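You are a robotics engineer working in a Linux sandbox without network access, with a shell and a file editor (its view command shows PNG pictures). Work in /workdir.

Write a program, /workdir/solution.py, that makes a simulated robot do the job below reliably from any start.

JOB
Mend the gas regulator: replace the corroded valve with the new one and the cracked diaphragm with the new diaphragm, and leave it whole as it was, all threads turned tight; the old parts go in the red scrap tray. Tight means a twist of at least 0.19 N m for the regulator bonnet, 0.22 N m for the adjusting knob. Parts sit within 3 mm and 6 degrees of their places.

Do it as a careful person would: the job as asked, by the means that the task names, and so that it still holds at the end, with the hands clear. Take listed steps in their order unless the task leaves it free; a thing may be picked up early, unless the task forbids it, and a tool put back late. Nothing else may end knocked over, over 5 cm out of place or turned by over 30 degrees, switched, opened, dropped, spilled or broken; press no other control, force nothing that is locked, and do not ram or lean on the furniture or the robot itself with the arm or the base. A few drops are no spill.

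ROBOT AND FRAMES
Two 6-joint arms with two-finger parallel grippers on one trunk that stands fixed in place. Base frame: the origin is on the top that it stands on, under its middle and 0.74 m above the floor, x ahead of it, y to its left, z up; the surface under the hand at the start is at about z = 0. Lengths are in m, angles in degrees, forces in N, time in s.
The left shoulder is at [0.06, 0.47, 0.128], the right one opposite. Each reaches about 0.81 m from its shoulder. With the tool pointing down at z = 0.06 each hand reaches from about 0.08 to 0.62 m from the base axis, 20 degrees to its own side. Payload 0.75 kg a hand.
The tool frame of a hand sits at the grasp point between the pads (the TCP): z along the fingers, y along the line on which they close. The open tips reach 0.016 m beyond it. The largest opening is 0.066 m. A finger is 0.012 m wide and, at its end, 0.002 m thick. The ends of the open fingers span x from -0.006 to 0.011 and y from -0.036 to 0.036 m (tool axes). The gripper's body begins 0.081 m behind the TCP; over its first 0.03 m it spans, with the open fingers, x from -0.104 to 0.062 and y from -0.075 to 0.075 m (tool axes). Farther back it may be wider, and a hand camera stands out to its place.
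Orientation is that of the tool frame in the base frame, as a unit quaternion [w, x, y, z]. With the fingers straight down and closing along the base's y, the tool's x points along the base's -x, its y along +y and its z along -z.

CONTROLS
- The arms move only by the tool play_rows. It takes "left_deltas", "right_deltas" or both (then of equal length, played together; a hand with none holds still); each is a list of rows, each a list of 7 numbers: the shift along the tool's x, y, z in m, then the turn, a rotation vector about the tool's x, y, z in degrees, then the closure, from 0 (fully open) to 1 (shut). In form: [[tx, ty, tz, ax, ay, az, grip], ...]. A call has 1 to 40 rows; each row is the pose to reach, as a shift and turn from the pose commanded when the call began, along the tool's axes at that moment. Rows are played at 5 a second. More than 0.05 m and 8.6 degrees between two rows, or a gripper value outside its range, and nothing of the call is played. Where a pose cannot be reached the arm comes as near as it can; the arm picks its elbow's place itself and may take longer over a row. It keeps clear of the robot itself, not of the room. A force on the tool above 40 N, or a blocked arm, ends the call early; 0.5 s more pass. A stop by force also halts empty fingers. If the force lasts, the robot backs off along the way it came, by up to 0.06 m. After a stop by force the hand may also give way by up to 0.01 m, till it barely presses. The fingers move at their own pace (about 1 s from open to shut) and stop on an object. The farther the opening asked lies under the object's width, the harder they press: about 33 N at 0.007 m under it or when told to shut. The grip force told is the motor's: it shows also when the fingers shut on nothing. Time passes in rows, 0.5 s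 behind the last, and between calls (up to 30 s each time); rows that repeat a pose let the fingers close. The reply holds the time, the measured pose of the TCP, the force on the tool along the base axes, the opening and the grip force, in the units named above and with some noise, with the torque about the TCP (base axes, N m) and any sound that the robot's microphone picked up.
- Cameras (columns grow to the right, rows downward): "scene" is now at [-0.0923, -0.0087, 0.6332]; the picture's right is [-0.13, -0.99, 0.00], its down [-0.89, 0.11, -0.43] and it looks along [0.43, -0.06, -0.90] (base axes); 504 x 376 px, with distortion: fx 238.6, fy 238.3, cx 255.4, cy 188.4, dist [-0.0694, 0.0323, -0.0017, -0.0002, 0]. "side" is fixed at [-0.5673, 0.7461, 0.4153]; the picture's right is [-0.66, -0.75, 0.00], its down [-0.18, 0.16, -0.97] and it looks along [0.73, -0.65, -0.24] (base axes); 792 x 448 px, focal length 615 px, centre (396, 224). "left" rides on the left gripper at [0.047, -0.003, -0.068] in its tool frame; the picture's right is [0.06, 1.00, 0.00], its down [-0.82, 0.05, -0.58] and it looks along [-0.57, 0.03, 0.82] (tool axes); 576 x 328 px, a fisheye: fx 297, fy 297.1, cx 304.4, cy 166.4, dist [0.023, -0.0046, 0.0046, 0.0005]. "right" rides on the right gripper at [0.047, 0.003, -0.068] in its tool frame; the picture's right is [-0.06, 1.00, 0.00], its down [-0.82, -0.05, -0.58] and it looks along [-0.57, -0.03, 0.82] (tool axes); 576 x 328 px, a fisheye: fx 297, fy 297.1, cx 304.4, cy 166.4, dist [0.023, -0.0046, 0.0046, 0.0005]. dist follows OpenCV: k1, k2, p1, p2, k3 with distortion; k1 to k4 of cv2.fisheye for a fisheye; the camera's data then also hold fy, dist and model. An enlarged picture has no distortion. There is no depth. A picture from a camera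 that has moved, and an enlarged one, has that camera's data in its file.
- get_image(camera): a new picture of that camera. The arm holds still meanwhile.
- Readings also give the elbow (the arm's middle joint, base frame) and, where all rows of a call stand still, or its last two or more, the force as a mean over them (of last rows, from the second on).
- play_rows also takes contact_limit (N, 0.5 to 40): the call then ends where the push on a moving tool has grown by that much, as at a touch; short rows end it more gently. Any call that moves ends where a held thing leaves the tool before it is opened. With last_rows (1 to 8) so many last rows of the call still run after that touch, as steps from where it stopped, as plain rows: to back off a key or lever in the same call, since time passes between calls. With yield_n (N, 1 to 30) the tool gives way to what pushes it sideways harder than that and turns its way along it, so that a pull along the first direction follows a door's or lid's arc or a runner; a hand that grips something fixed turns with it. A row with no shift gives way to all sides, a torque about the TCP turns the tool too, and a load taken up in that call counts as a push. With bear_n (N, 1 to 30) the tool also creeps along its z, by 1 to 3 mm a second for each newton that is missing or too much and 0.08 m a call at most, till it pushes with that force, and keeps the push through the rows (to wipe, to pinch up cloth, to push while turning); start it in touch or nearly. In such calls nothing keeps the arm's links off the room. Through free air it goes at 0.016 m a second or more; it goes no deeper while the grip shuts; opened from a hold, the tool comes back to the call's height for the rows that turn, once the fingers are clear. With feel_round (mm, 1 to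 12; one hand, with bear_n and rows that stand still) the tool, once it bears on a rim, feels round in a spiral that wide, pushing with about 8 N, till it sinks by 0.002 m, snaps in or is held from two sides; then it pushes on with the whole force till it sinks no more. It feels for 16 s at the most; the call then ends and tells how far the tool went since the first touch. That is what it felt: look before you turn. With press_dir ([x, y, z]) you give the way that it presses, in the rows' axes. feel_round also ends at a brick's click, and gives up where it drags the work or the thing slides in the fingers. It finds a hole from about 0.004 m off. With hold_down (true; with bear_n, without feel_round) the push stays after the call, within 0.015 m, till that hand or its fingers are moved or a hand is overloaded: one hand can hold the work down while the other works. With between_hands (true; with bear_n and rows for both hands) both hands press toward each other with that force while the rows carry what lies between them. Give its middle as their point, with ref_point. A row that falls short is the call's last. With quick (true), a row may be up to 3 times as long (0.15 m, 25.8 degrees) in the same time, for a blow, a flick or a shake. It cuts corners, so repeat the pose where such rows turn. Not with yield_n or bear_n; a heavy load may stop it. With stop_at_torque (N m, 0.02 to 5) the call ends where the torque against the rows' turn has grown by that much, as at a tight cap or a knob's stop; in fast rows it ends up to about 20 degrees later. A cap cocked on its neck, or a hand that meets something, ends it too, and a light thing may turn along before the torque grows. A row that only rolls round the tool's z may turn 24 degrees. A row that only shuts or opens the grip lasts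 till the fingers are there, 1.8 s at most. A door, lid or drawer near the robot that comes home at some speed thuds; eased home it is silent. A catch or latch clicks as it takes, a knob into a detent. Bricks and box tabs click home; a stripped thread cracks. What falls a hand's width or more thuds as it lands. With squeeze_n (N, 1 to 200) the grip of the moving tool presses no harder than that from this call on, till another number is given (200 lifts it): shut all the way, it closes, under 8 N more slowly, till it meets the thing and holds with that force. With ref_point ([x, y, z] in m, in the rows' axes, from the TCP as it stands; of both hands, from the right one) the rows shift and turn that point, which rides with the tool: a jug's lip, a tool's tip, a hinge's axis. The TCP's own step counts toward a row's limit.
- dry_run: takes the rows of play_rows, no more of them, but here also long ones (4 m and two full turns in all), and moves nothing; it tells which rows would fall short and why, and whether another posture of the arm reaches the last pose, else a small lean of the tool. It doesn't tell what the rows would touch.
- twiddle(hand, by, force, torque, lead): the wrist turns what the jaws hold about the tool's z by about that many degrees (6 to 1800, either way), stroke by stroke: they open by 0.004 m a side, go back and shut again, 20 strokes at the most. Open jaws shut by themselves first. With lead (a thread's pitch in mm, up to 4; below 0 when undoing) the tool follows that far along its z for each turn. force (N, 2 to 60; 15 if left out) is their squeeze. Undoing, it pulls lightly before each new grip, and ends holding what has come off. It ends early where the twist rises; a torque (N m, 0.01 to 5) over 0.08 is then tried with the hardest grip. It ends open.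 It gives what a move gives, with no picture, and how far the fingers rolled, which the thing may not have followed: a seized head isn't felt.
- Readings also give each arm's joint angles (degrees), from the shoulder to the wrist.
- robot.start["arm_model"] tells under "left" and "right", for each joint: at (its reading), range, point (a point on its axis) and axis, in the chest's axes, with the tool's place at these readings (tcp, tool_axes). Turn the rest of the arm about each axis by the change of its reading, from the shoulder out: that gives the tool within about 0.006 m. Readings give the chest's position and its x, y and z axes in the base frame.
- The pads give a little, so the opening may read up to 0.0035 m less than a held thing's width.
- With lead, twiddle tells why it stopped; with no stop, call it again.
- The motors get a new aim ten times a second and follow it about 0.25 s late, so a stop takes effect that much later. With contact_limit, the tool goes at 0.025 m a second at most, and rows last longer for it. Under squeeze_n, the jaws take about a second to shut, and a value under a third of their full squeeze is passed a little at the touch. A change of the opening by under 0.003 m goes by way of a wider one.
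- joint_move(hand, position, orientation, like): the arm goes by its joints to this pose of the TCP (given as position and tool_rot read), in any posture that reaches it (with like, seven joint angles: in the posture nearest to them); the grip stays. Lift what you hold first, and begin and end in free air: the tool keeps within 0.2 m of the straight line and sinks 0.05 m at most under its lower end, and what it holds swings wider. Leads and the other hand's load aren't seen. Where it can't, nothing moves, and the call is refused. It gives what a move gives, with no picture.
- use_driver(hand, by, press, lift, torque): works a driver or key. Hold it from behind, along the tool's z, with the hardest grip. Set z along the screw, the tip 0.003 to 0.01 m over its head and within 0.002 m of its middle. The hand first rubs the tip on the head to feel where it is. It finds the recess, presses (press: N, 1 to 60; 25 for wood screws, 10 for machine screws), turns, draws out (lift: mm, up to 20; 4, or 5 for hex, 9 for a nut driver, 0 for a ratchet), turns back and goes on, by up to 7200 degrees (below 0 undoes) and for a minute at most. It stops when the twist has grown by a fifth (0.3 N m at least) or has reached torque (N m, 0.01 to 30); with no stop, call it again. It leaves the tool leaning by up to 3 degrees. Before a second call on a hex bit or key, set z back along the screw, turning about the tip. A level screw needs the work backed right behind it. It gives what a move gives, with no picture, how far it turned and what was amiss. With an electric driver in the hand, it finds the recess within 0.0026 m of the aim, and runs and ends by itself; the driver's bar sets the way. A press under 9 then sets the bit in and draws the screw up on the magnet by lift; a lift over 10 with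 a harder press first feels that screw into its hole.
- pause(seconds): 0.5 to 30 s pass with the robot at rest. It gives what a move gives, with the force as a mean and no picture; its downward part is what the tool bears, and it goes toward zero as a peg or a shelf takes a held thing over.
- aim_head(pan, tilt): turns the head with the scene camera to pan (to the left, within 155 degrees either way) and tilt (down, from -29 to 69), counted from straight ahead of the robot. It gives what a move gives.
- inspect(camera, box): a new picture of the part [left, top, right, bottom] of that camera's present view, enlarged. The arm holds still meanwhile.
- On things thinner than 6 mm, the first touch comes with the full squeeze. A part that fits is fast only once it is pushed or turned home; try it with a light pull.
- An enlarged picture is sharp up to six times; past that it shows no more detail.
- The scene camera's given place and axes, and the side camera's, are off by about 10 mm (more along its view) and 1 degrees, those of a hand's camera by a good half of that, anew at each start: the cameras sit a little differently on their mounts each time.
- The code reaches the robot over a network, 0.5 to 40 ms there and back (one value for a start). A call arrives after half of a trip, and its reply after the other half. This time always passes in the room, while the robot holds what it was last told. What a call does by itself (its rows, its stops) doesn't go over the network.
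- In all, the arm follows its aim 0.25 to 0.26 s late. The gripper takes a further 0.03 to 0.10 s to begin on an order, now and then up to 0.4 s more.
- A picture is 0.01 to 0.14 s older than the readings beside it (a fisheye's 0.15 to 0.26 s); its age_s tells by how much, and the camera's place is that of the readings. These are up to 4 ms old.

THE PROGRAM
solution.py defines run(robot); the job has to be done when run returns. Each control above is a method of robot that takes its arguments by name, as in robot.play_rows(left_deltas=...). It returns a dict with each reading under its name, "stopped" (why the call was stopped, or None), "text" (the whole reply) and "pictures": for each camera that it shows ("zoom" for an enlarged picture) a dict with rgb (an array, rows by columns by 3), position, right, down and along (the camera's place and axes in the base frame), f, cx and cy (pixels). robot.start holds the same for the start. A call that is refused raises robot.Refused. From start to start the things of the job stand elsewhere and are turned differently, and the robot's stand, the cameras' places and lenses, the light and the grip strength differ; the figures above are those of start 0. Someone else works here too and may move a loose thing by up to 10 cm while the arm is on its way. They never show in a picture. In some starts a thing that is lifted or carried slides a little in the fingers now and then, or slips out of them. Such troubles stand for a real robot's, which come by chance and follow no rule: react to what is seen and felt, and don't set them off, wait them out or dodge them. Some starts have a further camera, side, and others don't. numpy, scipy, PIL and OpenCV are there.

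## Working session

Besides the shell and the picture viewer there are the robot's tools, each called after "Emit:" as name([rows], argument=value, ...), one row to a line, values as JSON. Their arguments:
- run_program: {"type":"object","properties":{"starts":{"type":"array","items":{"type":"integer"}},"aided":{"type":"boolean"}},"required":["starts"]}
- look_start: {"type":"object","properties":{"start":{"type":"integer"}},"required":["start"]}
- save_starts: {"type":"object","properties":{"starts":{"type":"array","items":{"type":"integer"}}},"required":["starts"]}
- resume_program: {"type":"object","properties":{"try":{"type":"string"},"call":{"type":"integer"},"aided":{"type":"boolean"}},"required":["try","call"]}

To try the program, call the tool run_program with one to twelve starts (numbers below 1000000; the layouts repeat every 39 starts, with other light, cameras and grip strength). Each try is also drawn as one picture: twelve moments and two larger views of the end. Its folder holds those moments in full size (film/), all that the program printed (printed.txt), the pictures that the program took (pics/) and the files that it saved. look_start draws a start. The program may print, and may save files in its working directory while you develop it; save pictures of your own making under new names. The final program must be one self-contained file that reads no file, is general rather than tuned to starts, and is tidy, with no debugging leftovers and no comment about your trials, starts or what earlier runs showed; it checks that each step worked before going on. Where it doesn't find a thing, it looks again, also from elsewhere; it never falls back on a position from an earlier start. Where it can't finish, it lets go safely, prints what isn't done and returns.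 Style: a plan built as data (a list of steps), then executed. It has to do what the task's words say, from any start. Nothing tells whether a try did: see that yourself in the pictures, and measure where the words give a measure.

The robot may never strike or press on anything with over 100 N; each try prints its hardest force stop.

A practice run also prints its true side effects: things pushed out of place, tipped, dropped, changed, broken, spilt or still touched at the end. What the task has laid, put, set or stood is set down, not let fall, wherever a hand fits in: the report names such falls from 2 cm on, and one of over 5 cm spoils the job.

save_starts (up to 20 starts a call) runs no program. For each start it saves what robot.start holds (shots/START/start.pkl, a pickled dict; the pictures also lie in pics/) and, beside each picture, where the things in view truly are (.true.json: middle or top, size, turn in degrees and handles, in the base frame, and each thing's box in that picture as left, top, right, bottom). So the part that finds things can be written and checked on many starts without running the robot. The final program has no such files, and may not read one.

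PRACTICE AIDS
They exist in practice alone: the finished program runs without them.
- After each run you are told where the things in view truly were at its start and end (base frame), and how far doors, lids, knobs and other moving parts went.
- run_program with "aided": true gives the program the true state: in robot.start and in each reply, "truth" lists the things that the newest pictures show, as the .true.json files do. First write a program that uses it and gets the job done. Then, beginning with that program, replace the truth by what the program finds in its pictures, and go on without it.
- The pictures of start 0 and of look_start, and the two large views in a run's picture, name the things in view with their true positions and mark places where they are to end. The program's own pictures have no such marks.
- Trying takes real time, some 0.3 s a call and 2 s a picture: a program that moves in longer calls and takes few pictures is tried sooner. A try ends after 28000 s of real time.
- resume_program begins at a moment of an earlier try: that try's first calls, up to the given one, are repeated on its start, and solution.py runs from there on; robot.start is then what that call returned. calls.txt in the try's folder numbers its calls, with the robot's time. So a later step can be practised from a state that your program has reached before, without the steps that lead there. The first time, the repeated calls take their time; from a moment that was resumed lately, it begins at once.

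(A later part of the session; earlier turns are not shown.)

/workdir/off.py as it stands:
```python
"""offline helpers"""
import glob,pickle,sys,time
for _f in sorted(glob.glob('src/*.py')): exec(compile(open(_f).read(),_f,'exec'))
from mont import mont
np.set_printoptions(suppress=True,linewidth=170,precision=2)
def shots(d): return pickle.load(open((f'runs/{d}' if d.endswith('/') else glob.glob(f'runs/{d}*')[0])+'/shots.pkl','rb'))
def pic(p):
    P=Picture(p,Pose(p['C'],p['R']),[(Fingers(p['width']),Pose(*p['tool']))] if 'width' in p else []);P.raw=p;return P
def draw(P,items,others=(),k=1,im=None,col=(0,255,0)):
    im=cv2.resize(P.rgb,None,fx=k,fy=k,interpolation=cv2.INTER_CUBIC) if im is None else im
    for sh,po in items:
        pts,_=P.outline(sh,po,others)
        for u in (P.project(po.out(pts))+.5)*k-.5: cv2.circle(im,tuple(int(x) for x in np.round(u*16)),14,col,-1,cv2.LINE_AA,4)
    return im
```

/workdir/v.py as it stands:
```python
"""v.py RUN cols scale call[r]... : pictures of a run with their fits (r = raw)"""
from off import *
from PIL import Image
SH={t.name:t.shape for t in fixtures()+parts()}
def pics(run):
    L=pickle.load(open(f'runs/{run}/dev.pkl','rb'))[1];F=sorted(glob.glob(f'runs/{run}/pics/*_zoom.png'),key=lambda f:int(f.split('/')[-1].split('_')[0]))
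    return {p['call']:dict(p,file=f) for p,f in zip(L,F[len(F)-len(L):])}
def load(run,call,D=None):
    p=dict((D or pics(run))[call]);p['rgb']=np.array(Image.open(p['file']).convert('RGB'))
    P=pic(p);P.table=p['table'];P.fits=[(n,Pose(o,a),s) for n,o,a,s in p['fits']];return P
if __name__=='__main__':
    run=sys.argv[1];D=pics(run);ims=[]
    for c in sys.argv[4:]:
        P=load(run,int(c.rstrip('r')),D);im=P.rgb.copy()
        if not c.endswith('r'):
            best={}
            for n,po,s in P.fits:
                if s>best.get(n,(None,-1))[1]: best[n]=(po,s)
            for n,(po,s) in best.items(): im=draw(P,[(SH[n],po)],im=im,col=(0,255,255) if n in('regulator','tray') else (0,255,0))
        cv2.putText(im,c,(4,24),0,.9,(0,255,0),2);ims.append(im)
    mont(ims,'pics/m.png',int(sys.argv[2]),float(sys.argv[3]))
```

```bash
cd /workdir && sed -n 650,680p runs/024_start8/log.txt | cut -c1-210; echo; sed -n 421,830p runs/024_start16/log.txt | grep -v -E "nudge|creep" | cut -c1-190
```

```text
[603] STEP 14 put the button back  real 1610s cpu 123s
[603]   grasp button right [ 403.6 -210.3   25.3] yaw 56 lean 0 rise 19 w 32 cpu 1.2
[604]       r n11 at [ 405.8 -209.1   45.2] err [2.2 1.2 1.3] q5 -18 F [0.8 0.5 1.3] Tz -0.03 w 45.2
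[605]    see button n1 0.64 [ 401.3 -213.5    0.7] tilt 0.2@-117  TRUE [0.402, -0.21, 0.008] t0
[606]       r nudge at [ 401.9 -209.8   43.9] err [-1.4  0.7 -1.3] tilt 0.6 F [1.1 0.9 0.6] w 45.2
[607]       r nudge at [ 401.8 -212.3   42.9] err [-1.6 -1.8 -1. ] tilt 1.2 F [-2.3 -2.  -0.8] w 45.2
[608]       r nudge at [ 404.  -209.6   42. ] err [ 0.6  0.9 -0.9] tilt 0.1 F [2.2 1.5 1.1] w 45.2
[609]       r nudge at [ 403.5 -211.    33.9] err [ 0.1 -0.5 -0.1] tilt 0.3 F [ 0.2 -0.3  1.3] w 45.2
[610]       r nudge at [ 403.5 -211.    26.3] err [ 0.2 -0.4  0.4] tilt 0.2 F [ 0.  -0.7  2. ] w 45.2
[610]     creep True miss [ 0.2 -0.4  1.1]
[611]      open 0 -> 30.4 at [ 403.9 -209.9   25.9] Tz -0.03
[612]       r nudge at [ 404.  -209.6   28.8] err [ 0.1  0.2 -3.1] tilt 0.3 F [ 2.2  1.9 -2.7] w 30.4
[613]       r nudge at [ 404.  -209.6   35.1] err [0.1 0.2 0.4] tilt 0.7 F [ 4.   2.5 -1.7] w 30.4
[614]       r nudge at [ 401.5 -211.4   40. ] err [-2.4 -1.5 -1.1] tilt 0.6 F [-0.2  0.2 -3.6] w 30.4
[615]       r nudge at [ 404.5 -209.3   42.2] err [0.5 0.6 2.1] tilt 0.1 F [-0.5 -1.1 -2.8] w 30.4
[616]       r nudge at [ 404.5 -209.4   42.9] err [ 0.5  0.5 -1.6] tilt 0.0 F [-0.2  0.3 -2.4] w 30.4
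[617]       r nudge at [ 404.5 -209.3   45.8] err [0.6 0.6 1.3] tilt 0.3 F [ 1.4 -0.3 -2.8] w 30.4
[617]     creep True miss [0.6 0.6 1.3]
[618]    see button n1 0.59 [ 402.3 -212.9   20.5] tilt 0.4@-122 inhand [ 4.4 -0.1 25.3] slant 0.1 TRUE [0.403, -0.209, 0.027] t0
[619]   REPLY stopped in row 19 (right hand): the held thing left the tool; the commanded pose is now the measured one stopped in row 19 (right hand): the held thing left the tool; the commanded pose is now the
[619]   MISHAP the right arm stopped: stopped in row 19 (right hand): the held thing left the tool; the commanded pose is now the measured one
[620]      open 0 -> 0.0 at [297.4 -72.3 149.8] Tz 0.01
[621]      open 30 -> 30.0 at [296.7 -71.9 150.1] Tz -0.05
[622]      open 66 -> 66.0 at [295.6 -71.3 150.1] Tz -0.01
[623]       r n7 at [253.2 -88.1 162.1] err [ 1.4  2.4 -0.9] q5 33 F [3.2 5.4 0.9] Tz 0.06 w 66.0
[624]    fit regulator 0.65 [297.5 -78.4   0.4] yaw -101.4
[624]    see button n59 0.68 [298.3 -79.1 100.9] tilt 0.3@175  TRUE [0.299, -0.076, 0.108] t0
[624] STEP 15 put the bonnet back  real 1654s cpu 127s
[624]   grasp bonnet right [173.4 -48.2  65.3] yaw 39 lean 0 rise 53 w 43 cpu 0.8
[625]      open 55 -> 55.1 at [252.4 -89.2 162.2] Tz -0.01
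[626]       r n4 at [171.3 -50.1 121.2] err [-2.2 -2.   3.3] q5 36 F [0.1 0.9 2. ] Tz 0.02 w 55.1

[398] STEP 11 fit the new diaphragm  real 1184s cpu 86s
[398]   grasp new diaphragm left [250.9 269.3  34. ] yaw 3 lean 0 rise 22 w 22 cpu 1.8
[399]      open 34 -> 34.6 at [169.3 -10.7 105.4] Tz 0.02
[400]       l n13 at [255.2 269.6  57. ] err [4.3 0.3 0.9] q5 48 F [-0.2 -1.1  1.2] Tz -0.02 w 34.6
[401]    see new diaphragm n1 0.76 [246.9 269.    9. ] tilt 0.3@-47  TRUE [0.245, 0.272, 0.019] t0
[407]      open 0 -> 20.9 at [249.6 269.1  33.4] Tz 0.02
[413]    see new diaphragm n1 0.68 [248.3 268.9  31.5] tilt 0.3@-64 inhand [ 2.5 -0.1 24.3] slant 0.3 TRUE [0.246, 0.272, 0.041] t0
[414]   INJECT carry new diaphragm row 7 of 21
[414]   REPLY the held thing left the tool (injected) 
[414]   MISHAP the left arm stopped: the held thing left the tool (injected)
[415]      open 0 -> 0.0 at [242.9 122.3 113.2] Tz 0.06
[416]      open 30 -> 29.9 at [242.6 122.1 113.1] Tz 0.03
[417]      open 66 -> 65.9 at [242.3 121.6 112.7] Tz 0.03
[418]       l n8 at [214.3 161.1  74.4] err [ 0.3 -2.  -2. ] q5 3 F [ 1.5 -4.  -0.8] Tz 0.08 w 65.9
[419]    see new diaphragm n34 0.13 [218.8  90.4  20.3] tilt 130.2@81  TRUE [0.236, 0.229, 0.019] t180
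[421]       l n10 at [193.4 237.5  84.8] err [ 1.2 -0.4  0.7] q5 59 F [ 1.1 -3.3  0.2] Tz -0.09 w 65.9
[422]    see new diaphragm n34 0.72 [239.1 225.5  27.8] tilt 179.8@72  TRUE [0.236, 0.229, 0.019] t180
[423]       l n9 at [120.5  16.2 139.7] err [-2.4  2.1  2.3] q5 52 F [-0.3  6.  -1. ] Tz 0.07 w 65.9
[424]    fit regulator 0.68 [167.   -7.3  -0.6] yaw -99.0
[424]    see new valve n35 0.67 [167.2  -7.6  57.6] tilt 0.4@-150  TRUE [0.164, -0.004, 0.069] t0
[424]   grasp new diaphragm left [249.8 227.8  38.6] yaw -167 lean 55 rise 13 w 46 cpu 0.3
[425]      open 58 -> 58.0 at [120.4  15.5 140.1] Tz -0.02
[426]       l n28 at [249.1 227.   49.9] err [-0.7 -0.8 -2.2] q5 -149 F [ 0.7 -0.7  1.4] Tz 0.04 w 58.0
[427]    see new diaphragm n1 0.67 [239.6 224.9  28.6] tilt 179.8@82  TRUE [0.236, 0.229, 0.019] t180
[431]      open 0 -> 44.3 at [250.6 227.5  39.1] Tz 0.01
[435]    see new diaphragm n1 0.69 [239.  225.5  43.1] tilt 179.9@-66 inhand [ 1.8 -0.  15.2] slant 125.1 TRUE [0.236, 0.229, 0.033] t180
[436]       l n33 at [320.8  35.8  65.5] err [-1.2  1.  -0.3] q5 67 F [-1.9  1.4  0. ] Tz -0.07 w 44.3
[437]    see new diaphragm n1 0.68 [311.8  30.7  54.2] tilt 89.2@-151 inhand [ 1.8 -0.  15.3] slant 125.0 TRUE [0.3, 0.03, 0.054] t89
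[443]      open 58 -> 58.0 at [322.7  34.9  34.6] Tz -0.01
[444]       l n5 at [321.5  36.2  65.4] err [-1.2  1.3 -5.6] q5 69 F [-0.4  0.1 -2.8] Tz -0.01 w 58.0
[445]    see new diaphragm n1 0.07 [302.6  27.7  23.2] tilt 89.7@-150  TRUE [0.28, 0.02, 0.01] t180
[445]    see new diaphragm n34 0.64 [283.1  16.9  19.8] tilt 179.6@51  TRUE [0.28, 0.02, 0.01] t180
[445]   grasp new diaphragm left [292.   23.3  30.6] yaw -144 lean 55 rise 14 w 46 cpu 0.5
[446]       l n30 at [294.2  23.6  50.8] err [2.2 0.3 6.7] q5 -120 F [ 0.8 -0.2  1.6] Tz 0.00 w 58.0
[447]    see new diaphragm n1 0.70 [283.5  17.   19.5] tilt 179.9@-28  TRUE [0.28, 0.02, 0.01] t180
[452]      open 0 -> 44.3 at [292.4  24.2  28. ] Tz -0.05
[458]    see new diaphragm n1 0.58 [281.8  16.   34.1] tilt 178.9@59 inhand [-1.  -0.  16.2] slant 124.5 TRUE [0.278, 0.02, 0.024] t179
[459]       l n28 at [319.6  33.9  69.6] err [-0.8 -0.1  0.8] q5 68 F [ 0.1  0.  -2.5] Tz -0.03 w 44.3
[460]    see new diaphragm n1 0.66 [312.3  29.6  55.5] tilt 89.6@-150 inhand [-1.1 -0.  16.4] slant 124.3 TRUE [0.301, 0.029, 0.055] t89
[467]      open 58 -> 58.0 at [321.5  33.9  36.6] Tz 0.02
[468]       l n5 at [322.   34.   65.5] err [ 0.5  0.1 -5.6] q5 69 F [ 1.5 -0.6 -1.7] Tz -0.03 w 58.0
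[469]    see new diaphragm n1 0.05 [303.5  25.   22.9] tilt 88.4@-150  TRUE [0.281, 0.017, 0.01] t180
[469]    see new diaphragm n34 0.69 [284.5  12.9  19.8] tilt 179.3@36  TRUE [0.281, 0.017, 0.01] t180
[469]   grasp new diaphragm left [293.3  19.2  30.7] yaw -144 lean 54 rise 14 w 46 cpu 0.6
[470]       l n30 at [293.4  18.2  50.2] err [ 0.1 -1.   5.9] q5 -119 F [ 1.2 -0.2  2.3] Tz 0.00 w 58.0
[471]    see new diaphragm n1 0.69 [285.   13.1  19.4] tilt 180.0@147  TRUE [0.281, 0.017, 0.01] t180
[476]      open 0 -> 44.3 at [294.   19.2  30.2] Tz -0.01
[481]    see new diaphragm n1 0.65 [284.3  11.7  33.1] tilt 179.5@72 inhand [ 1.6 -0.1 16.5] slant 125.2 TRUE [0.28, 0.015, 0.023] t180
[482]       l n28 at [322.2  35.6  68. ] err [-0.3  0.2  0.5] q5 67 F [-0.8  0.6 -2.5] Tz 0.00 w 44.3
[483]    see new diaphragm n1 0.67 [312.8  30.   55.3] tilt 89.7@-150 inhand [ 1.6 -0.  16.6] slant 125.1 TRUE [0.301, 0.029, 0.055] t90
[489]      open 58 -> 58.0 at [321.6  35.9  36. ] Tz 0.04
[490]       l n5 at [322.6  35.   67.4] err [ 1.  -0.9 -3.7] q5 68 F [ 1.7 -2.4 -1.4] Tz -0.04 w 58.0
[491]    see new diaphragm n1 0.07 [302.5  25.   23. ] tilt 89.5@-151  TRUE [0.28, 0.018, 0.01] t180
[491]    see new diaphragm n34 0.71 [283.   14.3  20. ] tilt 179.2@23  TRUE [0.28, 0.018, 0.01] t180
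[491]   grasp new diaphragm left [293.   18.5  30.9] yaw -157 lean 54 rise 14 w 46 cpu 0.6
[492]       l n31 at [293.9  19.3  49.2] err [0.9 0.8 4.6] q5 -121 F [ 0.8 -0.8  1.5] Tz 0.00 w 58.0
[493]    see new diaphragm n1 0.71 [283.6  14.7  19.6] tilt 180.0@125  TRUE [0.28, 0.018, 0.01] t180
[497]      open 0 -> 44.6 at [293.8  18.6  27.5] Tz -0.04
[501]    see new diaphragm n1 0.66 [283.3  14.6  32.9] tilt 179.9@122 inhand [ 0.2 -0.1 13.4] slant 125.4 TRUE [0.279, 0.018, 0.023] t180
[502]       l n29 at [317.9  35.5  64.1] err [-2.2  1.8 -1.5] q5 68 F [ 5.1 -4.9 -1.2] Tz -0.07 w 44.6
[503]    see new diaphragm n1 0.66 [310.9  31.5  53.1] tilt 89.5@-151 inhand [ 0.2 -0.  13.6] slant 125.2 TRUE [0.299, 0.03, 0.053] t89
[509]      open 59 -> 58.7 at [320.1  34.3  34. ] Tz 0.01
[510]       l n5 at [319.   36.3  64.8] err [-1.1  2.  -6.7] q5 69 F [-0.4  1.1 -2.4] Tz -0.06 w 58.7
[511]    see new diaphragm n1 0.07 [302.4  22.9  23.8] tilt 89.0@-149  TRUE [0.28, 0.015, 0.01] t180
[511]    see new diaphragm n34 0.15 [283.2  13.3  20.5] tilt 128.6@92  TRUE [0.28, 0.015, 0.01] t180
[511]   MISHAP the new diaphragm is not where it was
[512]      open 59 -> 58.7 at [319.5  36.   65.7] Tz 0.03
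[513]      open 66 -> 65.5 at [319.6  36.   66. ] Tz -0.01
[514]       l n8 at [255.6  21.5  78.8] err [-1.4 -0.3  2.3] q5 65 F [ 2.2 -5.  -0.2] Tz 0.06 w 65.5
[515]    see new diaphragm n34 0.62 [283.1  11.4  18.7] tilt 179.8@106  TRUE [0.28, 0.015, 0.01] t180
[516]       l n5 at [124.   15.1 137.5] err [1.6 0.5 0.1] q5 51 F [ 0.4 -5.   0. ] Tz 0.05 w 65.5
[517]    fit regulator 0.68 [167.2  -7.6  -0.8] yaw -99.0
[517]    see new valve n35 0.68 [167.4  -7.9  57.4] tilt 0.4@-150  TRUE [0.164, -0.004, 0.069] t0
[517]   grasp new diaphragm left [292.5  17.1  29.5] yaw -148 lean 55 rise 13 w 46 cpu 0.5
[518]      open 58 -> 57.6 at [124.7  14.7 137.8] Tz -0.02
[519]       l n26 at [291.8  16.1  43.8] err [-0.8 -1.   0.8] q5 -119 F [-0.7  0.1  1.6] Tz 0.01 w 57.6
[520]    see new diaphragm n1 0.71 [283.8  11.5  19.2] tilt 180.0@-169  TRUE [0.28, 0.015, 0.01] t180
[525]      open 0 -> 44.3 at [292.9  17.2  30.6] Tz -0.03
[529]    see new diaphragm n1 0.67 [283.7  11.7  31.9] tilt 179.7@51 inhand [ 2.9 -0.1 15.2] slant 124.9 TRUE [0.28, 0.015, 0.022] t180
[530]       l n28 at [322.6  34.3  66.7] err [-0.3 -1.   1.1] q5 68 F [ 0.5 -0.1 -3.2] Tz -0.02 w 44.3
[531]    see new diaphragm n1 0.68 [312.9  28.7  56. ] tilt 89.5@-151 inhand [ 3.  -0.1 15.3] slant 124.8 TRUE [0.301, 0.028, 0.056] t89
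[539]      open 58 -> 58.0 at [322.8  34.8  34. ] Tz 0.02
[540]       l n5 at [322.2  35.9  64.7] err [-0.6  1.1 -6.6] q5 69 F [ 0.   0.2 -2. ] Tz -0.03 w 58.0
[541]    see new diaphragm n1 0.07 [303.7  23.2  23.6] tilt 90.0@-150  TRUE [0.281, 0.016, 0.01] t180
[541]    see new diaphragm n34 0.70 [284.4  12.   20. ] tilt 179.3@34  TRUE [0.281, 0.016, 0.01] t180
[541]   grasp new diaphragm left [293.4  18.2  30.9] yaw -146 lean 54 rise 14 w 46 cpu 0.6
[542]       l n30 at [294.4  17.4  50.6] err [ 1.  -0.8  6. ] q5 -119 F [ 0.5 -0.7  1.8] Tz -0.02 w 58.0
[543]    see new diaphragm n1 0.69 [284.9  12.3  19.4] tilt 180.0@105  TRUE [0.281, 0.016, 0.01] t180
[547]      open 0 -> 44.3 at [294.1  19.5  29.2] Tz -0.01
[551]    see new diaphragm n1 0.61 [283.9  12.1  31.9] tilt 179.6@-0 inhand [ 0.4 -0.1 16.4] slant 125.6 TRUE [0.28, 0.015, 0.022] t180
[552]       l n28 at [322.5  32.7  70. ] err [ 0.8 -2.   2. ] q5 68 F [ 1.  -2.1 -1.4] Tz -0.04 w 44.3
[553]    see new diaphragm n1 0.67 [314.   27.6  56.9] tilt 89.8@-150 inhand [ 0.4 -0.1 16.5] slant 125.5 TRUE [0.302, 0.027, 0.056] t90
[561]      open 58 -> 58.0 at [321.5  34.8  36. ] Tz 0.01
[562]       l n5 at [320.7  36.2  65.3] err [-0.8  1.4 -6.3] q5 68 F [-0.4  0.1 -2.7] Tz 0.00 w 58.0
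[563]    see new diaphragm n1 0.07 [302.9  24.3  23.7] tilt 89.7@-149  TRUE [0.281, 0.017, 0.01] t180
[563]    see new diaphragm n34 0.71 [283.7  13.   19.9] tilt 179.3@34  TRUE [0.281, 0.017, 0.01] t180
[563]   grasp new diaphragm left [292.7  19.1  30.8] yaw -146 lean 54 rise 14 w 46 cpu 0.6
[564]       l n30 at [292.6  19.4  48.2] err [-0.1  0.3  3.8] q5 -120 F [-1.6  0.7  1.1] Tz 0.08 w 58.0
[565]    see new diaphragm n1 0.70 [284.5  13.2  19.4] tilt 180.0@-16  TRUE [0.281, 0.017, 0.01] t180
[569]      open 0 -> 44.3 at [293.5  19.3  30.4] Tz 0.07
[576]    see new diaphragm n1 0.63 [283.7  12.   32.2] tilt 179.8@11 inhand [ 1.9 -0.1 16.5] slant 125.0 TRUE [0.28, 0.015, 0.023] t180
[577]       l n28 at [322.6  35.2  70. ] err [-0.1 -0.2  2.6] q5 68 F [-1.5  0.1 -2.4] Tz -0.02 w 44.3
[578]    see new diaphragm n1 0.68 [313.   29.6  57.5] tilt 89.8@-150 inhand [ 1.8 -0.1 16.6] slant 124.9 TRUE [0.302, 0.029, 0.057] t90
[585]      open 58 -> 58.0 at [322.3  34.6  35.9] Tz -0.03
[586]       l n5 at [322.   34.3  64.6] err [-0.3 -0.4 -6.8] q5 68 F [ 0.6  0.2 -2.4] Tz -0.04 w 58.0
[587]    see new diaphragm n1 0.07 [304.9  21.4  23.4] tilt 89.2@-150  TRUE [0.282, 0.014, 0.01] t180
[587]    see new diaphragm n34 0.56 [285.5  10.3  19.6] tilt 179.8@-175  TRUE [0.282, 0.014, 0.01] t180
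[587]   grasp new diaphragm left [294.6  16.6  30.4] yaw -145 lean 55 rise 13 w 46 cpu 0.5
[588]       l n30 at [293.   16.8  47.9] err [-1.6  0.3  4.1] q5 -120 F [ 0.5 -0.7  0.8] Tz -0.06 w 58.0
[589]    see new diaphragm n1 0.70 [286.   10.6  19.2] tilt 180.0@-120  TRUE [0.282, 0.014, 0.01] t180
[596]      open 0 -> 44.3 at [295.2  17.7  25.2] Tz 0.04
[601]    see new diaphragm n1 0.68 [285.5  11.4  33.9] tilt 179.2@-64 inhand [-1.8 -0.  12.5] slant 124.9 TRUE [0.282, 0.015, 0.024] t179
[602]       l n28 at [318.3  33.1  65.7] err [-0.1  0.9 -0.5] q5 68 F [ 0.9 -1.2 -3.2] Tz -0.02 w 44.3
[603]    see new diaphragm n1 0.54 [312.6  30.   54. ] tilt 86.1@-152 inhand [-1.3 -0.  13.2] slant 121.1 TRUE [0.301, 0.029, 0.054] t86
[610]      open 58 -> 58.0 at [317.6  32.5  35.6] Tz 0.05
[611]       l n5 at [318.2  32.5  65.8] err [ 0.6 -0.1 -6.7] q5 72 F [-0.5 -0.9 -1.7] Tz -0.02 w 58.0
[612]    see new diaphragm n1 0.05 [298.4  33.7  23.4] tilt 89.6@-150  TRUE [0.28, 0.017, 0.01] t180
[612]    see new diaphragm n34 0.69 [283.2  13.3  19.9] tilt 179.3@37  TRUE [0.28, 0.017, 0.01] t180
[612]   grasp new diaphragm left [291.9  19.8  30.8] yaw -143 lean 54 rise 14 w 46 cpu 0.5
[613]       l n30 at [292.   19.7  49.7] err [ 0.1 -0.1  5.3] q5 -120 F [-1.2 -0.7  1.4] Tz 0.03 w 58.0
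[614]    see new diaphragm n1 0.69 [283.7  13.1  19.4] tilt 179.9@-87  TRUE [0.28, 0.017, 0.01] t180
[619]      open 0 -> 44.3 at [292.7  19.4  31.2] Tz 0.03
[623]    see new diaphragm n1 0.68 [284.   11.   32.5] tilt 179.1@-47 inhand [ 2.5 -0.  16.7] slant 125.6 TRUE [0.28, 0.014, 0.023] t179
[624]       l n31 at [316.8  43.9  67.3] err [1.1 0.4 0.4] q5 85 F [ 3.1 -3.3 -1. ] Tz -0.03 w 44.3
[625]    see new diaphragm n1 0.68 [310.8  33.6  55.1] tilt 90.0@-120 inhand [ 2.5  0.  16.8] slant 125.5 TRUE [0.303, 0.029, 0.055] t90
[631]      open 58 -> 58.0 at [315.8  43.3  35.4] Tz -0.01
[632]       l n5 at [314.4  42.9  66.5] err [-1.5 -0.4 -4.4] q5 85 F [-1.5 -1.  -1.8] Tz -0.02 w 58.0
[633]    see new diaphragm n1 0.06 [302.6  25.1  23.3] tilt 90.2@-119  TRUE [0.288, 0.01, 0.01] t180
[633]    see new diaphragm n34 0.64 [291.1   6.1  19.6] tilt 179.4@49  TRUE [0.288, 0.01, 0.01] t180
[633]   grasp new diaphragm left [300.1  12.2  30.5] yaw -145 lean 54 rise 14 w 46 cpu 0.6
[634]       l n34 at [299.5  12.1  49.2] err [-0.6 -0.1  5. ] q5 -118 F [-0.2 -1.   1.5] Tz -0.05 w 58.0
[635]    see new diaphragm n1 0.69 [291.4   6.7  19.5] tilt 180.0@160  TRUE [0.288, 0.01, 0.01] t180
[639]      open 0 -> 44.3 at [300.9  14.   28.7] Tz 0.07
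[645]    see new diaphragm n1 0.67 [292.2   6.7  34.6] tilt 176.7@-44 inhand [ 0.6 -0.  14.7] slant 125.3 TRUE [0.289, 0.01, 0.025] t177
[646]       l n32 at [316.4  40.1  66.9] err [ 1.2 -0.3  0.2] q5 86 F [ 3.4 -3.  -1.3] Tz -0.07 w 44.3
[647]    see new diaphragm n1 0.67 [311.4  32.6  55.1] tilt 89.7@-124 inhand [ 0.6 -0.  14.9] slant 125.1 TRUE [0.303, 0.029, 0.055] t90
[653]      open 58 -> 58.3 at [315.9  39.7  35.8] Tz -0.02
[654]       l n5 at [315.9  40.1  66.3] err [-0.1  0.4 -5.8] q5 87 F [-1.1  0.2 -2.3] Tz -0.02 w 58.3
[655]    see new diaphragm n1 0.07 [314.1  18.1  23.8] tilt 88.2@-123  TRUE [0.285, 0.012, 0.01] t180
[655]    see new diaphragm n34 0.68 [288.3   8.5  19.6] tilt 179.3@44  TRUE [0.285, 0.012, 0.01] t180
[655]   grasp new diaphragm left [297.8  13.8  30.5] yaw -150 lean 54 rise 14 w 46 cpu 0.5
[656]       l n35 at [299.1  12.8  51.1] err [ 1.3 -1.   6.9] q5 -119 F [ 0.7 -0.9  1.6] Tz -0.01 w 58.3
[657]    see new diaphragm n1 0.69 [288.8   9.1  19.5] tilt 180.0@150  TRUE [0.285, 0.012, 0.01] t180
[662]      open 0 -> 43.9 at [298.8  14.5  31.2] Tz -0.02
[668]    see new diaphragm n1 0.61 [287.7   7.   35. ] tilt 179.4@-60 inhand [ 1.8 -0.1 17.9] slant 125.7 TRUE [0.284, 0.01, 0.025] t179
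[669]   REPLY stopped in row 5 (left hand): the held thing left the tool; the commanded pose is now the measured one stopped in row 5 (left hand): the held thing left the tool; the commanded
[669]   MISHAP the left arm stopped: stopped in row 5 (left hand): the held thing left the tool; the commanded pose is now the measured one
[670]      open 0 -> 0.0 at [299.7  14.9  51.4] Tz 0.07
[671]      open 30 -> 29.9 at [299.3  15.1  51.4] Tz -0.02
[672]      open 66 -> 65.9 at [298.9  15.6  51.7] Tz 0.06
[673]       l n9 at [329.   36.8  70.7] err [ 1.6  0.1 -5.7] q5 -93 F [ 1.5 -1.9 -2.2] Tz -0.05 w 65.9
[674]    see new diaphragm n34 0.73 [282.7  15.6  19.2] tilt 179.8@121  TRUE [0.279, 0.019, 0.01] t180
[675]       l n5 at [208.6  19.9 138.1] err [-0.3  0.3  0.7] q5 -80 F [ 1.3 -5.8  1.2] Tz -0.06 w 65.9
[676]    fit regulator 0.61 [167.8  -7.1  -0.4] yaw -98.7
[676]    see new valve n35 0.69 [167.4  -7.7  57.3] tilt 0.3@-62  TRUE [0.164, -0.004, 0.069] t0
[676]   grasp new diaphragm left [292.2  21.2  29.9] yaw -149 lean 55 rise 13 w 46 cpu 0.5
[677]      open 58 -> 58.0 at [208.7  19.2 137.2] Tz 0.03
[678]       l n12 at [290.9  23.2  43.3] err [-1.2  2.  -0.1] q5 -120 F [-0.3 -0.3  1.4] Tz 0.03 w 58.0
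[679]    see new diaphragm n1 0.72 [283.   15.5  19.3] tilt 179.9@140  TRUE [0.279, 0.019, 0.01] t180
[684]      open 0 -> 44.3 at [292.2  20.6  29.8] Tz 0.03
[689]    see new diaphragm n1 0.65 [282.9  14.9  32. ] tilt 179.6@127 inhand [ 2.4 -0.  14.8] slant 124.7 TRUE [0.279, 0.018, 0.022] t180
[690]       l n29 at [322.2  35.3  66.3] err [-0.1  0.3  0.5] q5 68 F [ 0.7 -0.4 -2.4] Tz -0.02 w 44.3
[691]    see new diaphragm n1 0.67 [313.1  29.9  55.4] tilt 89.8@-150 inhand [ 2.4 -0.  14.9] slant 124.6 TRUE [0.301, 0.029, 0.055] t90
[698]      open 58 -> 58.0 at [321.5  35.5  34.3] Tz 0.00
[699]       l n5 at [321.7  35.9  64.4] err [ 0.1  0.3 -7.1] q5 69 F [ 0.6  0.4 -2.4] Tz -0.01 w 58.0
[700]    see new diaphragm n1 0.06 [302.6  26.7  23.5] tilt 91.2@-150  TRUE [0.28, 0.019, 0.01] t180
[700]    see new diaphragm n34 0.70 [283.5  15.5  19.9] tilt 179.3@31  TRUE [0.28, 0.019, 0.01] t180
[700]   grasp new diaphragm left [292.8  21.2  30.8] yaw -149 lean 54 rise 14 w 46 cpu 0.6
[701]       l n31 at [293.3  20.   50.9] err [ 0.5 -1.2  6.4] q5 -120 F [ 0.5 -0.6  2.7] Tz 0.00 w 58.0
[702]    see new diaphragm n1 0.69 [283.8  15.7  19.4] tilt 180.0@166  TRUE [0.28, 0.019, 0.01] t180
[707]      open 0 -> 43.9 at [293.2  21.8  31.1] Tz -0.01
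[712]    see new diaphragm n1 0.54 [281.   14.4  32.3] tilt 179.7@48 inhand [ 1.3 -0.1 18.2] slant 125.4 TRUE [0.277, 0.018, 0.023] t180
[713]       l n29 at [322.6  36.7  67.4] err [-0.7  1.2 -1.7] q5 68 F [ 1.4 -0.3 -2.9] Tz -0.05 w 43.9
[714]    see new diaphragm n1 0.68 [312.4  30.9  53.1] tilt 89.7@-150 inhand [ 1.2 -0.  18.4] slant 125.3 TRUE [0.301, 0.03, 0.053] t90
[721]      open 58 -> 58.0 at [323.   36.2  37.4] Tz 0.00
[722]       l n5 at [322.   35.6  65. ] err [-1.  -0.6 -6.1] q5 68 F [-0.3  0.8 -2.1] Tz 0.01 w 58.0
[723]    see new diaphragm n1 0.06 [303.2  25.4  23. ] tilt 89.6@-152  TRUE [0.28, 0.019, 0.01] t180
[723]    see new diaphragm n34 0.70 [283.4  15.3  19.8] tilt 179.4@25  TRUE [0.28, 0.019, 0.01] t180
[724]       l n17 at [331.  419.2 246.5] err [ 1.  -0.8 -3.5] q5 0 F [ 2.8 -1.8  1.1] Tz 0.06 w 58.0
[724] END real 2001s
```

```bash
cd /workdir && grep -h -o -E "see (new|cracked) diaphragm.*TRUE.* t(1[0-6][0-9]|[5-9][0-9])$" runs/02[134]*/log.txt | awk '{print $NF}' | sort | uniq -c; for s in 12; do echo == $s; grep -n -E "STEP|INJECT|MISHAP|REPLY|FAULTS" runs/024_start$s/log.txt | cut -c1-160 | tail -32; done
```

```text
      1 t86
      4 t89
      7 t90
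== 12
2:[0] STEP 0 find the cameras' places and the things  real 0s cpu 0s
33:[57] STEP 1 find the new valve  real 261s cpu 24s
40:[70] STEP 2 find the new diaphragm  real 288s cpu 29s
43:[73] STEP 3 unscrew the bonnet  real 298s cpu 31s
106:[135] STEP 4 lay the bonnet aside  real 605s cpu 37s
119:[145] STEP 5 lay the button aside  real 646s cpu 47s
134:[157]   INJECT lift button row 0 of 3
135:[157]   REPLY the held thing left the tool (injected) 
136:[157]   MISHAP the right arm stopped: the held thing left the tool (injected)
172:[185] STEP 6 lay the spring aside  real 753s cpu 53s
209:[215] STEP 7 lay the ring aside  real 820s cpu 57s
246:[245] STEP 8 scrap the cracked diaphragm  real 878s cpu 60s
284:[276] STEP 9 scrap the corroded valve  real 957s cpu 69s
306:[292]   INJECT carry corroded valve row 19 of 26
307:[292]   REPLY the held thing left the tool (injected) 
308:[292]   MISHAP the right arm stopped: the held thing left the tool (injected)
314:[297] STEP 10 fit the new valve  real 1025s cpu 81s
374:[349] STEP 11 fit the new diaphragm  real 1105s cpu 85s
412:[379] STEP 12 put the ring back  real 1153s cpu 89s
464:[423] STEP 13 put the spring back  real 1232s cpu 94s
515:[465] STEP 14 put the button back  real 1322s cpu 101s
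531:[478]   INJECT carry button row 9 of 17
532:[478]   REPLY the held thing left the tool (injected) 
533:[478]   MISHAP the right arm stopped: the held thing left the tool (injected)
574:[521]   MISHAP the right arm has no clear way
594:[536]   MISHAP the button is not where it was
624:[571]   MISHAP the button is not where it was
685:[654]   MISHAP the button is not where it was
746:[737]   MISHAP the button is not where it was
822:[834]   MISHAP the button is not where it was
834:[841]   MISHAP the button is not where it was
894:[889]   MISHAP the button is not where it was
```

```bash
cd /workdir && awk '/STEP 7/{f=1} f' runs/024_start1/log.txt | grep -v -E "nudge|creep|  [lr] n[0-9]+ at|fit (tray|board|leaflet)" | cut -c1-170 | head -60
```

```text
[212] STEP 7 lay the ring aside  real 827s cpu 52s
[212]   grasp ring left [237.2   0.9  90. ] yaw -176 lean 0 rise 28 w 46 cpu 0.3
[213]      open 58 -> 58.1 at [182.4 -15.1  93.3] Tz 0.02
[215]    fit regulator 0.65 [240.7   1.5  -0.2] yaw -92.9
[215]    see ring n1 0.70 [240.6   1.5  68.3] tilt 0.6@10  TRUE [0.242, 0.002, 0.075] t0 TRUE [0.133, -0.015, 0.016] t90
[224]      open 0 -> 44.4 at [236.2   1.9  89.6] Tz 0.00
[231]    fit regulator 0.64 [241.1   1.3  -0.2] yaw -93.0
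[231]    see ring n1 0.74 [241.    2.4  97.1] tilt 0.1@51 inhand [ 4.7 -0.1 21. ] slant 0.6 TRUE [0.242, 0.003, 0.103] t0 TRUE [0.133, -0.015, 0.016] t90
[232]   INJECT carry ring row 1 of 16
[232]   REPLY the held thing left the tool (injected) 
[232]   MISHAP the left arm stopped: the held thing left the tool (injected)
[233]      open 0 -> 0.0 at [293.1  52.8 117.1] Tz -0.03
[234]      open 30 -> 29.9 at [292.9  52.2 117.3] Tz -0.04
[235]      open 66 -> 66.0 at [292.8  51.3 117.4] Tz -0.02
[237]    see ring n33 0.27 [302.   50.1  55.6] tilt 0.3@72  TRUE [0.269, 0.021, 0.071] t35
[239]    see ring n33 0.16 [295.   48.1  54.4] tilt 2.5@-15  TRUE [0.269, 0.021, 0.071] t35
[243]    fit regulator 0.59 [240.9   1.3  -0.3] yaw -93.1
[254]    see ring n33 0.07 [287.2  47.4  57.4] tilt 19.2@130  TRUE [0.269, 0.021, 0.071] t35
[258]    fit regulator 0.59 [240.9   1.3  -0.3] yaw -93.1
[269]    see ring n33 0.10 [291.5  43.5  53.3] tilt 3.4@-88  TRUE [0.269, 0.021, 0.071] t35
[272]    see ring n33 0.24 [288.9 -51.6  55.7] tilt 5.1@53  TRUE [0.269, 0.021, 0.071] t35
[274]    see ring n33 0.23 [286.2 -45.5  54.8] tilt 4.9@-16 
[297]    see ring n33 0.02 [ 24.8 373.8 166.7] tilt 90.7@31 
[299]    see ring n33 0.16 [305.2  36.2  57.4] tilt 2.1@-115  TRUE [0.269, 0.021, 0.071] t35 TRUE [0.133, -0.015, 0.016] t90
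[302]    see ring n33 0.17 [296.8 -52.4  55.3] tilt 2.5@124  TRUE [0.269, 0.021, 0.071] t35
[304]    fit regulator 0.53 [240.5   0.7  -0.4] yaw -93.5
[304]    see ring n34 0.19 [247.2  -4.1  69.2] tilt 1.7@160  TRUE [0.269, 0.021, 0.071] t35
[307]    fit regulator 0.59 [240.6   1.1  -0.3] yaw -92.8
[307]    see ring n34 0.11 [237.2   4.6  69. ] tilt 1.9@51  TRUE [0.269, 0.021, 0.071] t35
[309]    see ring n33 0.03 [378.9  86.5  19.8] tilt 13.8@-45 
[331]    see ring n33 0.26 [294.4  47.9  55.9] tilt 5.7@-60  TRUE [0.269, 0.021, 0.071] t35
[333]    see ring n33 0.17 [287.9  42.   52.7] tilt 0.6@32  TRUE [0.269, 0.021, 0.071] t35
[335]    fit regulator 0.61 [240.5   0.9  -0.4] yaw -92.9
[335]    see ring n34 0.12 [235.4   1.2  69.3] tilt 1.9@82  TRUE [0.269, 0.021, 0.071] t35
[338]    see ring n33 0.20 [301.5 -44.7  54.9] tilt 2.5@152  TRUE [0.269, 0.021, 0.071] t35 TRUE [0.133, -0.015, 0.016] t90
[341]    see ring n33 0.20 [292.2 -42.5  56.5] tilt 11.2@-128 
[344]    see ring n33 0.04 [365.7  59.9  20.5] tilt 14.7@3 
[346]    see ring n33 0.09 [234.4  82.4  82.9] tilt 89.3@-90  TRUE [0.269, 0.021, 0.071] t35
[347] END real 1244s
```

```bash
cd /workdir && sed -n 531,900p runs/024_start12/log.txt | grep -v -E "nudge|creep|  [lr] n[0-9]+ at|fit (tray|board|leaflet|regulator)" | cut -c1-190 | head -90
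```

```text
[478]   INJECT carry button row 9 of 17
[478]   REPLY the held thing left the tool (injected) 
[478]   MISHAP the right arm stopped: the held thing left the tool (injected)
[479]      open 0 -> 0.0 at [220.  -53.9 144.1] Tz 0.05
[480]      open 30 -> 30.1 at [220.2 -53.  144.1] Tz 0.08
[482]      open 66 -> 65.9 at [328.7 421.3 256. ] Tz -0.09
[484]    see button n58 0.41 [245.3 -61.5  81.9] tilt 6.4@-178 
[486]      open 66 -> 65.9 at [ 330.  -422.1  243.6] Tz -0.02
[488]    see button n58 0.13 [238.4 -27.5  83.3] tilt 13.4@-180 
[503]    see button n58 0.50 [ 34.1 -77.6  14.4] tilt 179.9@46  TRUE [0.034, -0.076, 0.008] t180
[505]    see spring n34 0.50 [236.2 -30.8  67.9] tilt 2.2@-90  TRUE [0.237, -0.032, 0.088] t0
[505]   grasp button right [ 41.7 -81.9  18.8] yaw 151 lean 45 rise 22 w 32 cpu 1.3
[506]      open 44 -> 44.2 at [ 243.3 -100.6  180.7] Tz -0.02
[508]    see button n1 0.50 [ 34.4 -77.4  13.7] tilt 179.5@-35  TRUE [0.034, -0.076, 0.008] t180
[515]      open 0 -> 30.4 at [ 41.  -81.4  18.9] Tz -0.06
[521]    see button n1 0.48 [ 32.8 -76.   34.5] tilt 179.8@14 inhand [-3.2 -0.  10.5] slant 134.0 TRUE [0.033, -0.074, 0.028] t180
[521]   MISHAP the right arm has no clear way
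[522]      open 0 -> 30.4 at [ 41.1 -80.2  40.9] Tz -0.02
[525]    see button n1 0.50 [  90.5 -173.9   54.6] tilt 92.1@-30 inhand [-3.1  0.  10.4] slant 133.5 TRUE [0.097, -0.176, 0.054] t93
[532]      open 44 -> 44.2 at [  84.  -179.6   25. ] Tz -0.01
[534]    see button n1 0.37 [  88.7 -181.9   15.7] tilt 89.6@-30  TRUE [0.095, -0.184, 0.016] t90
[534]    see button n58 0.36 [  88.7 -181.9   15.8] tilt 89.6@-30  TRUE [0.095, -0.184, 0.016] t90
[534]   grasp button right [ 104.2 -190.7   26.2] yaw 150 lean 55 rise 28 w 32 cpu 0.2
[536]    see button n1 0.02 [  83.4 -180.5   14.2] tilt 82.7@-32  TRUE [0.095, -0.184, 0.016] t90
[536]    see button n58 0.05 [  89.5 -181.2    8.8] tilt 52.3@-38  TRUE [0.095, -0.184, 0.016] t90
[536]   MISHAP the button is not where it was
[537]      open 44 -> 44.2 at [  90.4 -200.5   46.9] Tz 0.03
[538]      open 66 -> 65.9 at [  90.2 -201.5   46.7] Tz -0.01
[540]    see button n58 0.40 [  89.4 -182.1   14.7] tilt 90.0@-32  TRUE [0.096, -0.185, 0.016] t90
[542]    see button n58 0.28 [  98.9 -187.8    4.8] tilt 18.5@149  TRUE [0.096, -0.185, 0.016] t90
[557]    see button n58 0.41 [  89.4 -182.6   14.8] tilt 89.4@-32  TRUE [0.096, -0.185, 0.016] t90
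[559]    see button n58 0.30 [ 106.  -192.5   15.3] tilt 90.9@148  TRUE [0.096, -0.185, 0.016] t90
[562]    see button n58 0.39 [  89.5 -182.6   15.1] tilt 90.7@-32  TRUE [0.096, -0.185, 0.016] t90
[564]    see button n58 0.43 [  89.8 -182.4   14.4] tilt 89.6@-32  TRUE [0.096, -0.185, 0.016] t90
[567]    see spring n34 0.50 [235.9 -33.3  68.1] tilt 0.6@176  TRUE [0.237, -0.032, 0.088] t0
[567]   grasp button right [ 104.9 -191.9   24.8] yaw 148 lean 55 rise 28 w 32 cpu 0.2
[569]      open 44 -> 44.2 at [ 330.2 -425.1  244. ] Tz -0.03
[571]    see button n1 0.01 [  94.9 -186.2   14.9] tilt 92.0@-32  TRUE [0.096, -0.185, 0.016] t90
[571]    see button n58 0.03 [  88.3 -184.4    8.9] tilt 55.5@-16  TRUE [0.096, -0.185, 0.016] t90
[571]   MISHAP the button is not where it was
[572]      open 44 -> 44.2 at [ 104.7 -188.8   55.5] Tz 0.01
[573]      open 66 -> 65.9 at [ 105.1 -188.3   55.8] Tz 0.05
[575]    see button n58 0.39 [  89.2 -182.1   14.8] tilt 90.0@-32  TRUE [0.096, -0.185, 0.016] t90
[577]    see button n58 0.28 [  99.5 -188.4    5.2] tilt 19.6@149  TRUE [0.096, -0.185, 0.016] t90
[592]    see button n58 0.41 [  89.6 -182.6   14.7] tilt 89.4@-32  TRUE [0.096, -0.185, 0.016] t90
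[594]    see button n58 0.32 [ 105.9 -192.9   15. ] tilt 91.0@148  TRUE [0.096, -0.185, 0.016] t90
[597]    see button n58 0.15 [  85.2 -187.5   17. ] tilt 93.2@-27  TRUE [0.096, -0.185, 0.016] t90
[611]    see button n58 0.37 [  89.7 -182.4   15. ] tilt 90.0@-32  TRUE [0.096, -0.185, 0.016] t90
[613]    see button n58 0.28 [  97.6 -187.     3.6] tilt 15.4@149  TRUE [0.096, -0.185, 0.016] t90
[615]    see button n58 0.23 [277.2 -99.7  57.3] tilt 18.5@24 
[617]    see button n58 0.24 [281.8 -93.7  56.6] tilt 15.4@-93  TRUE [0.096, -0.185, 0.016] t90
[620]    see button n58 0.24 [298.1  -2.8  58.4] tilt 18.5@31 
[623]    see button n58 0.21 [290.1  -8.8  64.4] tilt 50.6@-83 
[626]    see button n58 0.02 [ 15.5  64.1 118.1] tilt 51.1@-92 
[649]    see button n58 0.43 [  89.4 -182.7   15.1] tilt 89.4@-32  TRUE [0.096, -0.185, 0.016] t90
[651]    see spring n34 0.46 [236.6 -32.1  67.5] tilt 0.7@-171  TRUE [0.237, -0.032, 0.088] t0
[651]   grasp button right [ 104.4 -192.3   25.6] yaw 148 lean 54 rise 28 w 32 cpu 0.2
[652]      open 44 -> 44.2 at [174.6 -34.9 191.5] Tz 0.04
[654]    see button n1 0.00 [  89.5 -182.3   14.7] tilt 89.8@-32  TRUE [0.096, -0.185, 0.016] t90
[654]    see button n58 0.04 [  90.1 -181.4    8.9] tilt 54.5@-39  TRUE [0.096, -0.185, 0.016] t90
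[654]   MISHAP the button is not where it was
[655]      open 44 -> 44.2 at [  92.7 -194.5   51.1] Tz -0.05
[656]      open 66 -> 65.9 at [  92.6 -194.4   51.6] Tz -0.05
[658]    see button n58 0.29 [  89.7 -181.9   14.8] tilt 90.0@-32  TRUE [0.096, -0.185, 0.016] t90
[660]    see button n58 0.26 [  98.2 -187.7    4.1] tilt 17.2@146  TRUE [0.096, -0.185, 0.016] t90
[675]    see button n58 0.41 [  89.7 -182.5   14.6] tilt 89.4@-32  TRUE [0.096, -0.185, 0.016] t90
[677]    see button n58 0.32 [ 105.9 -192.5   15.1] tilt 91.1@148  TRUE [0.096, -0.185, 0.016] t90
[680]    see button n58 0.13 [  87.6 -182.9   17.6] tilt 92.8@-27  TRUE [0.096, -0.185, 0.016] t90
[694]    see button n58 0.37 [  89.7 -182.4   14.8] tilt 90.0@-32  TRUE [0.096, -0.185, 0.016] t90
[696]    see button n58 0.27 [  98.2 -187.2    4.2] tilt 16.7@152  TRUE [0.096, -0.185, 0.016] t90
[698]    see button n58 0.24 [276.7 -97.3  55.7] tilt 17.3@-4 
[700]    see button n58 0.24 [280.3 -93.7  55.3] tilt 15.7@-90 
[703]    see button n58 0.24 [298.3  -3.   58. ] tilt 18.2@31 
[706]    see button n58 0.21 [290.9  -9.1  64.3] tilt 51.9@-84 
[709]    see button n58 0.03 [  7.   48.5 112.5] tilt 11.5@17 
[732]    see button n58 0.43 [  89.4 -182.6   15.1] tilt 89.5@-32  TRUE [0.096, -0.185, 0.016] t90
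[734]    see spring n34 0.45 [237.  -32.3  67.7] tilt 0.9@-173  TRUE [0.237, -0.032, 0.088] t0
[734]   grasp button right [ 104.4 -192.1   25.6] yaw 148 lean 55 rise 28 w 32 cpu 0.2
[735]      open 44 -> 44.2 at [169.5 -34.1 188.2] Tz -0.01
[737]    see button n1 0.00 [  89.1 -182.6   14.8] tilt 89.8@-32  TRUE [0.096, -0.185, 0.016] t90
[737]    see button n58 0.02 [  88.9 -186.1    9.1] tilt 52.2@-2  TRUE [0.096, -0.185, 0.016] t90
[737]   MISHAP the button is not where it was
[738]      open 44 -> 44.2 at [  95.8 -194.9   49.7] Tz -0.04
[739]      open 66 -> 65.9 at [  95.8 -194.6   49.8] Tz -0.02
[741]    see button n58 0.41 [  89.4 -182.5   14.4] tilt 90.0@-32  TRUE [0.096, -0.185, 0.016] t90
[743]    see button n58 0.26 [  98.1 -187.6    4.2] tilt 16.8@148  TRUE [0.096, -0.185, 0.016] t90
[758]    see button n58 0.41 [  89.5 -182.3   14.8] tilt 89.5@-32  TRUE [0.096, -0.185, 0.016] t90
[760]    see button n58 0.32 [ 105.9 -192.9   15. ] tilt 90.9@148  TRUE [0.096, -0.185, 0.016] t90
[763]    see button n58 0.14 [  87.9 -182.7   15.5] tilt 90.6@-28  TRUE [0.096, -0.185, 0.016] t90
[777]    see button n58 0.37 [  89.7 -182.5   14.9] tilt 90.0@-32  TRUE [0.096, -0.185, 0.016] t90
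```

```bash
cd /workdir && python3 v.py 024_start12 4 0.75 534r 536r 540r 542r 534 536 540 542
```

```text
(no output)
```

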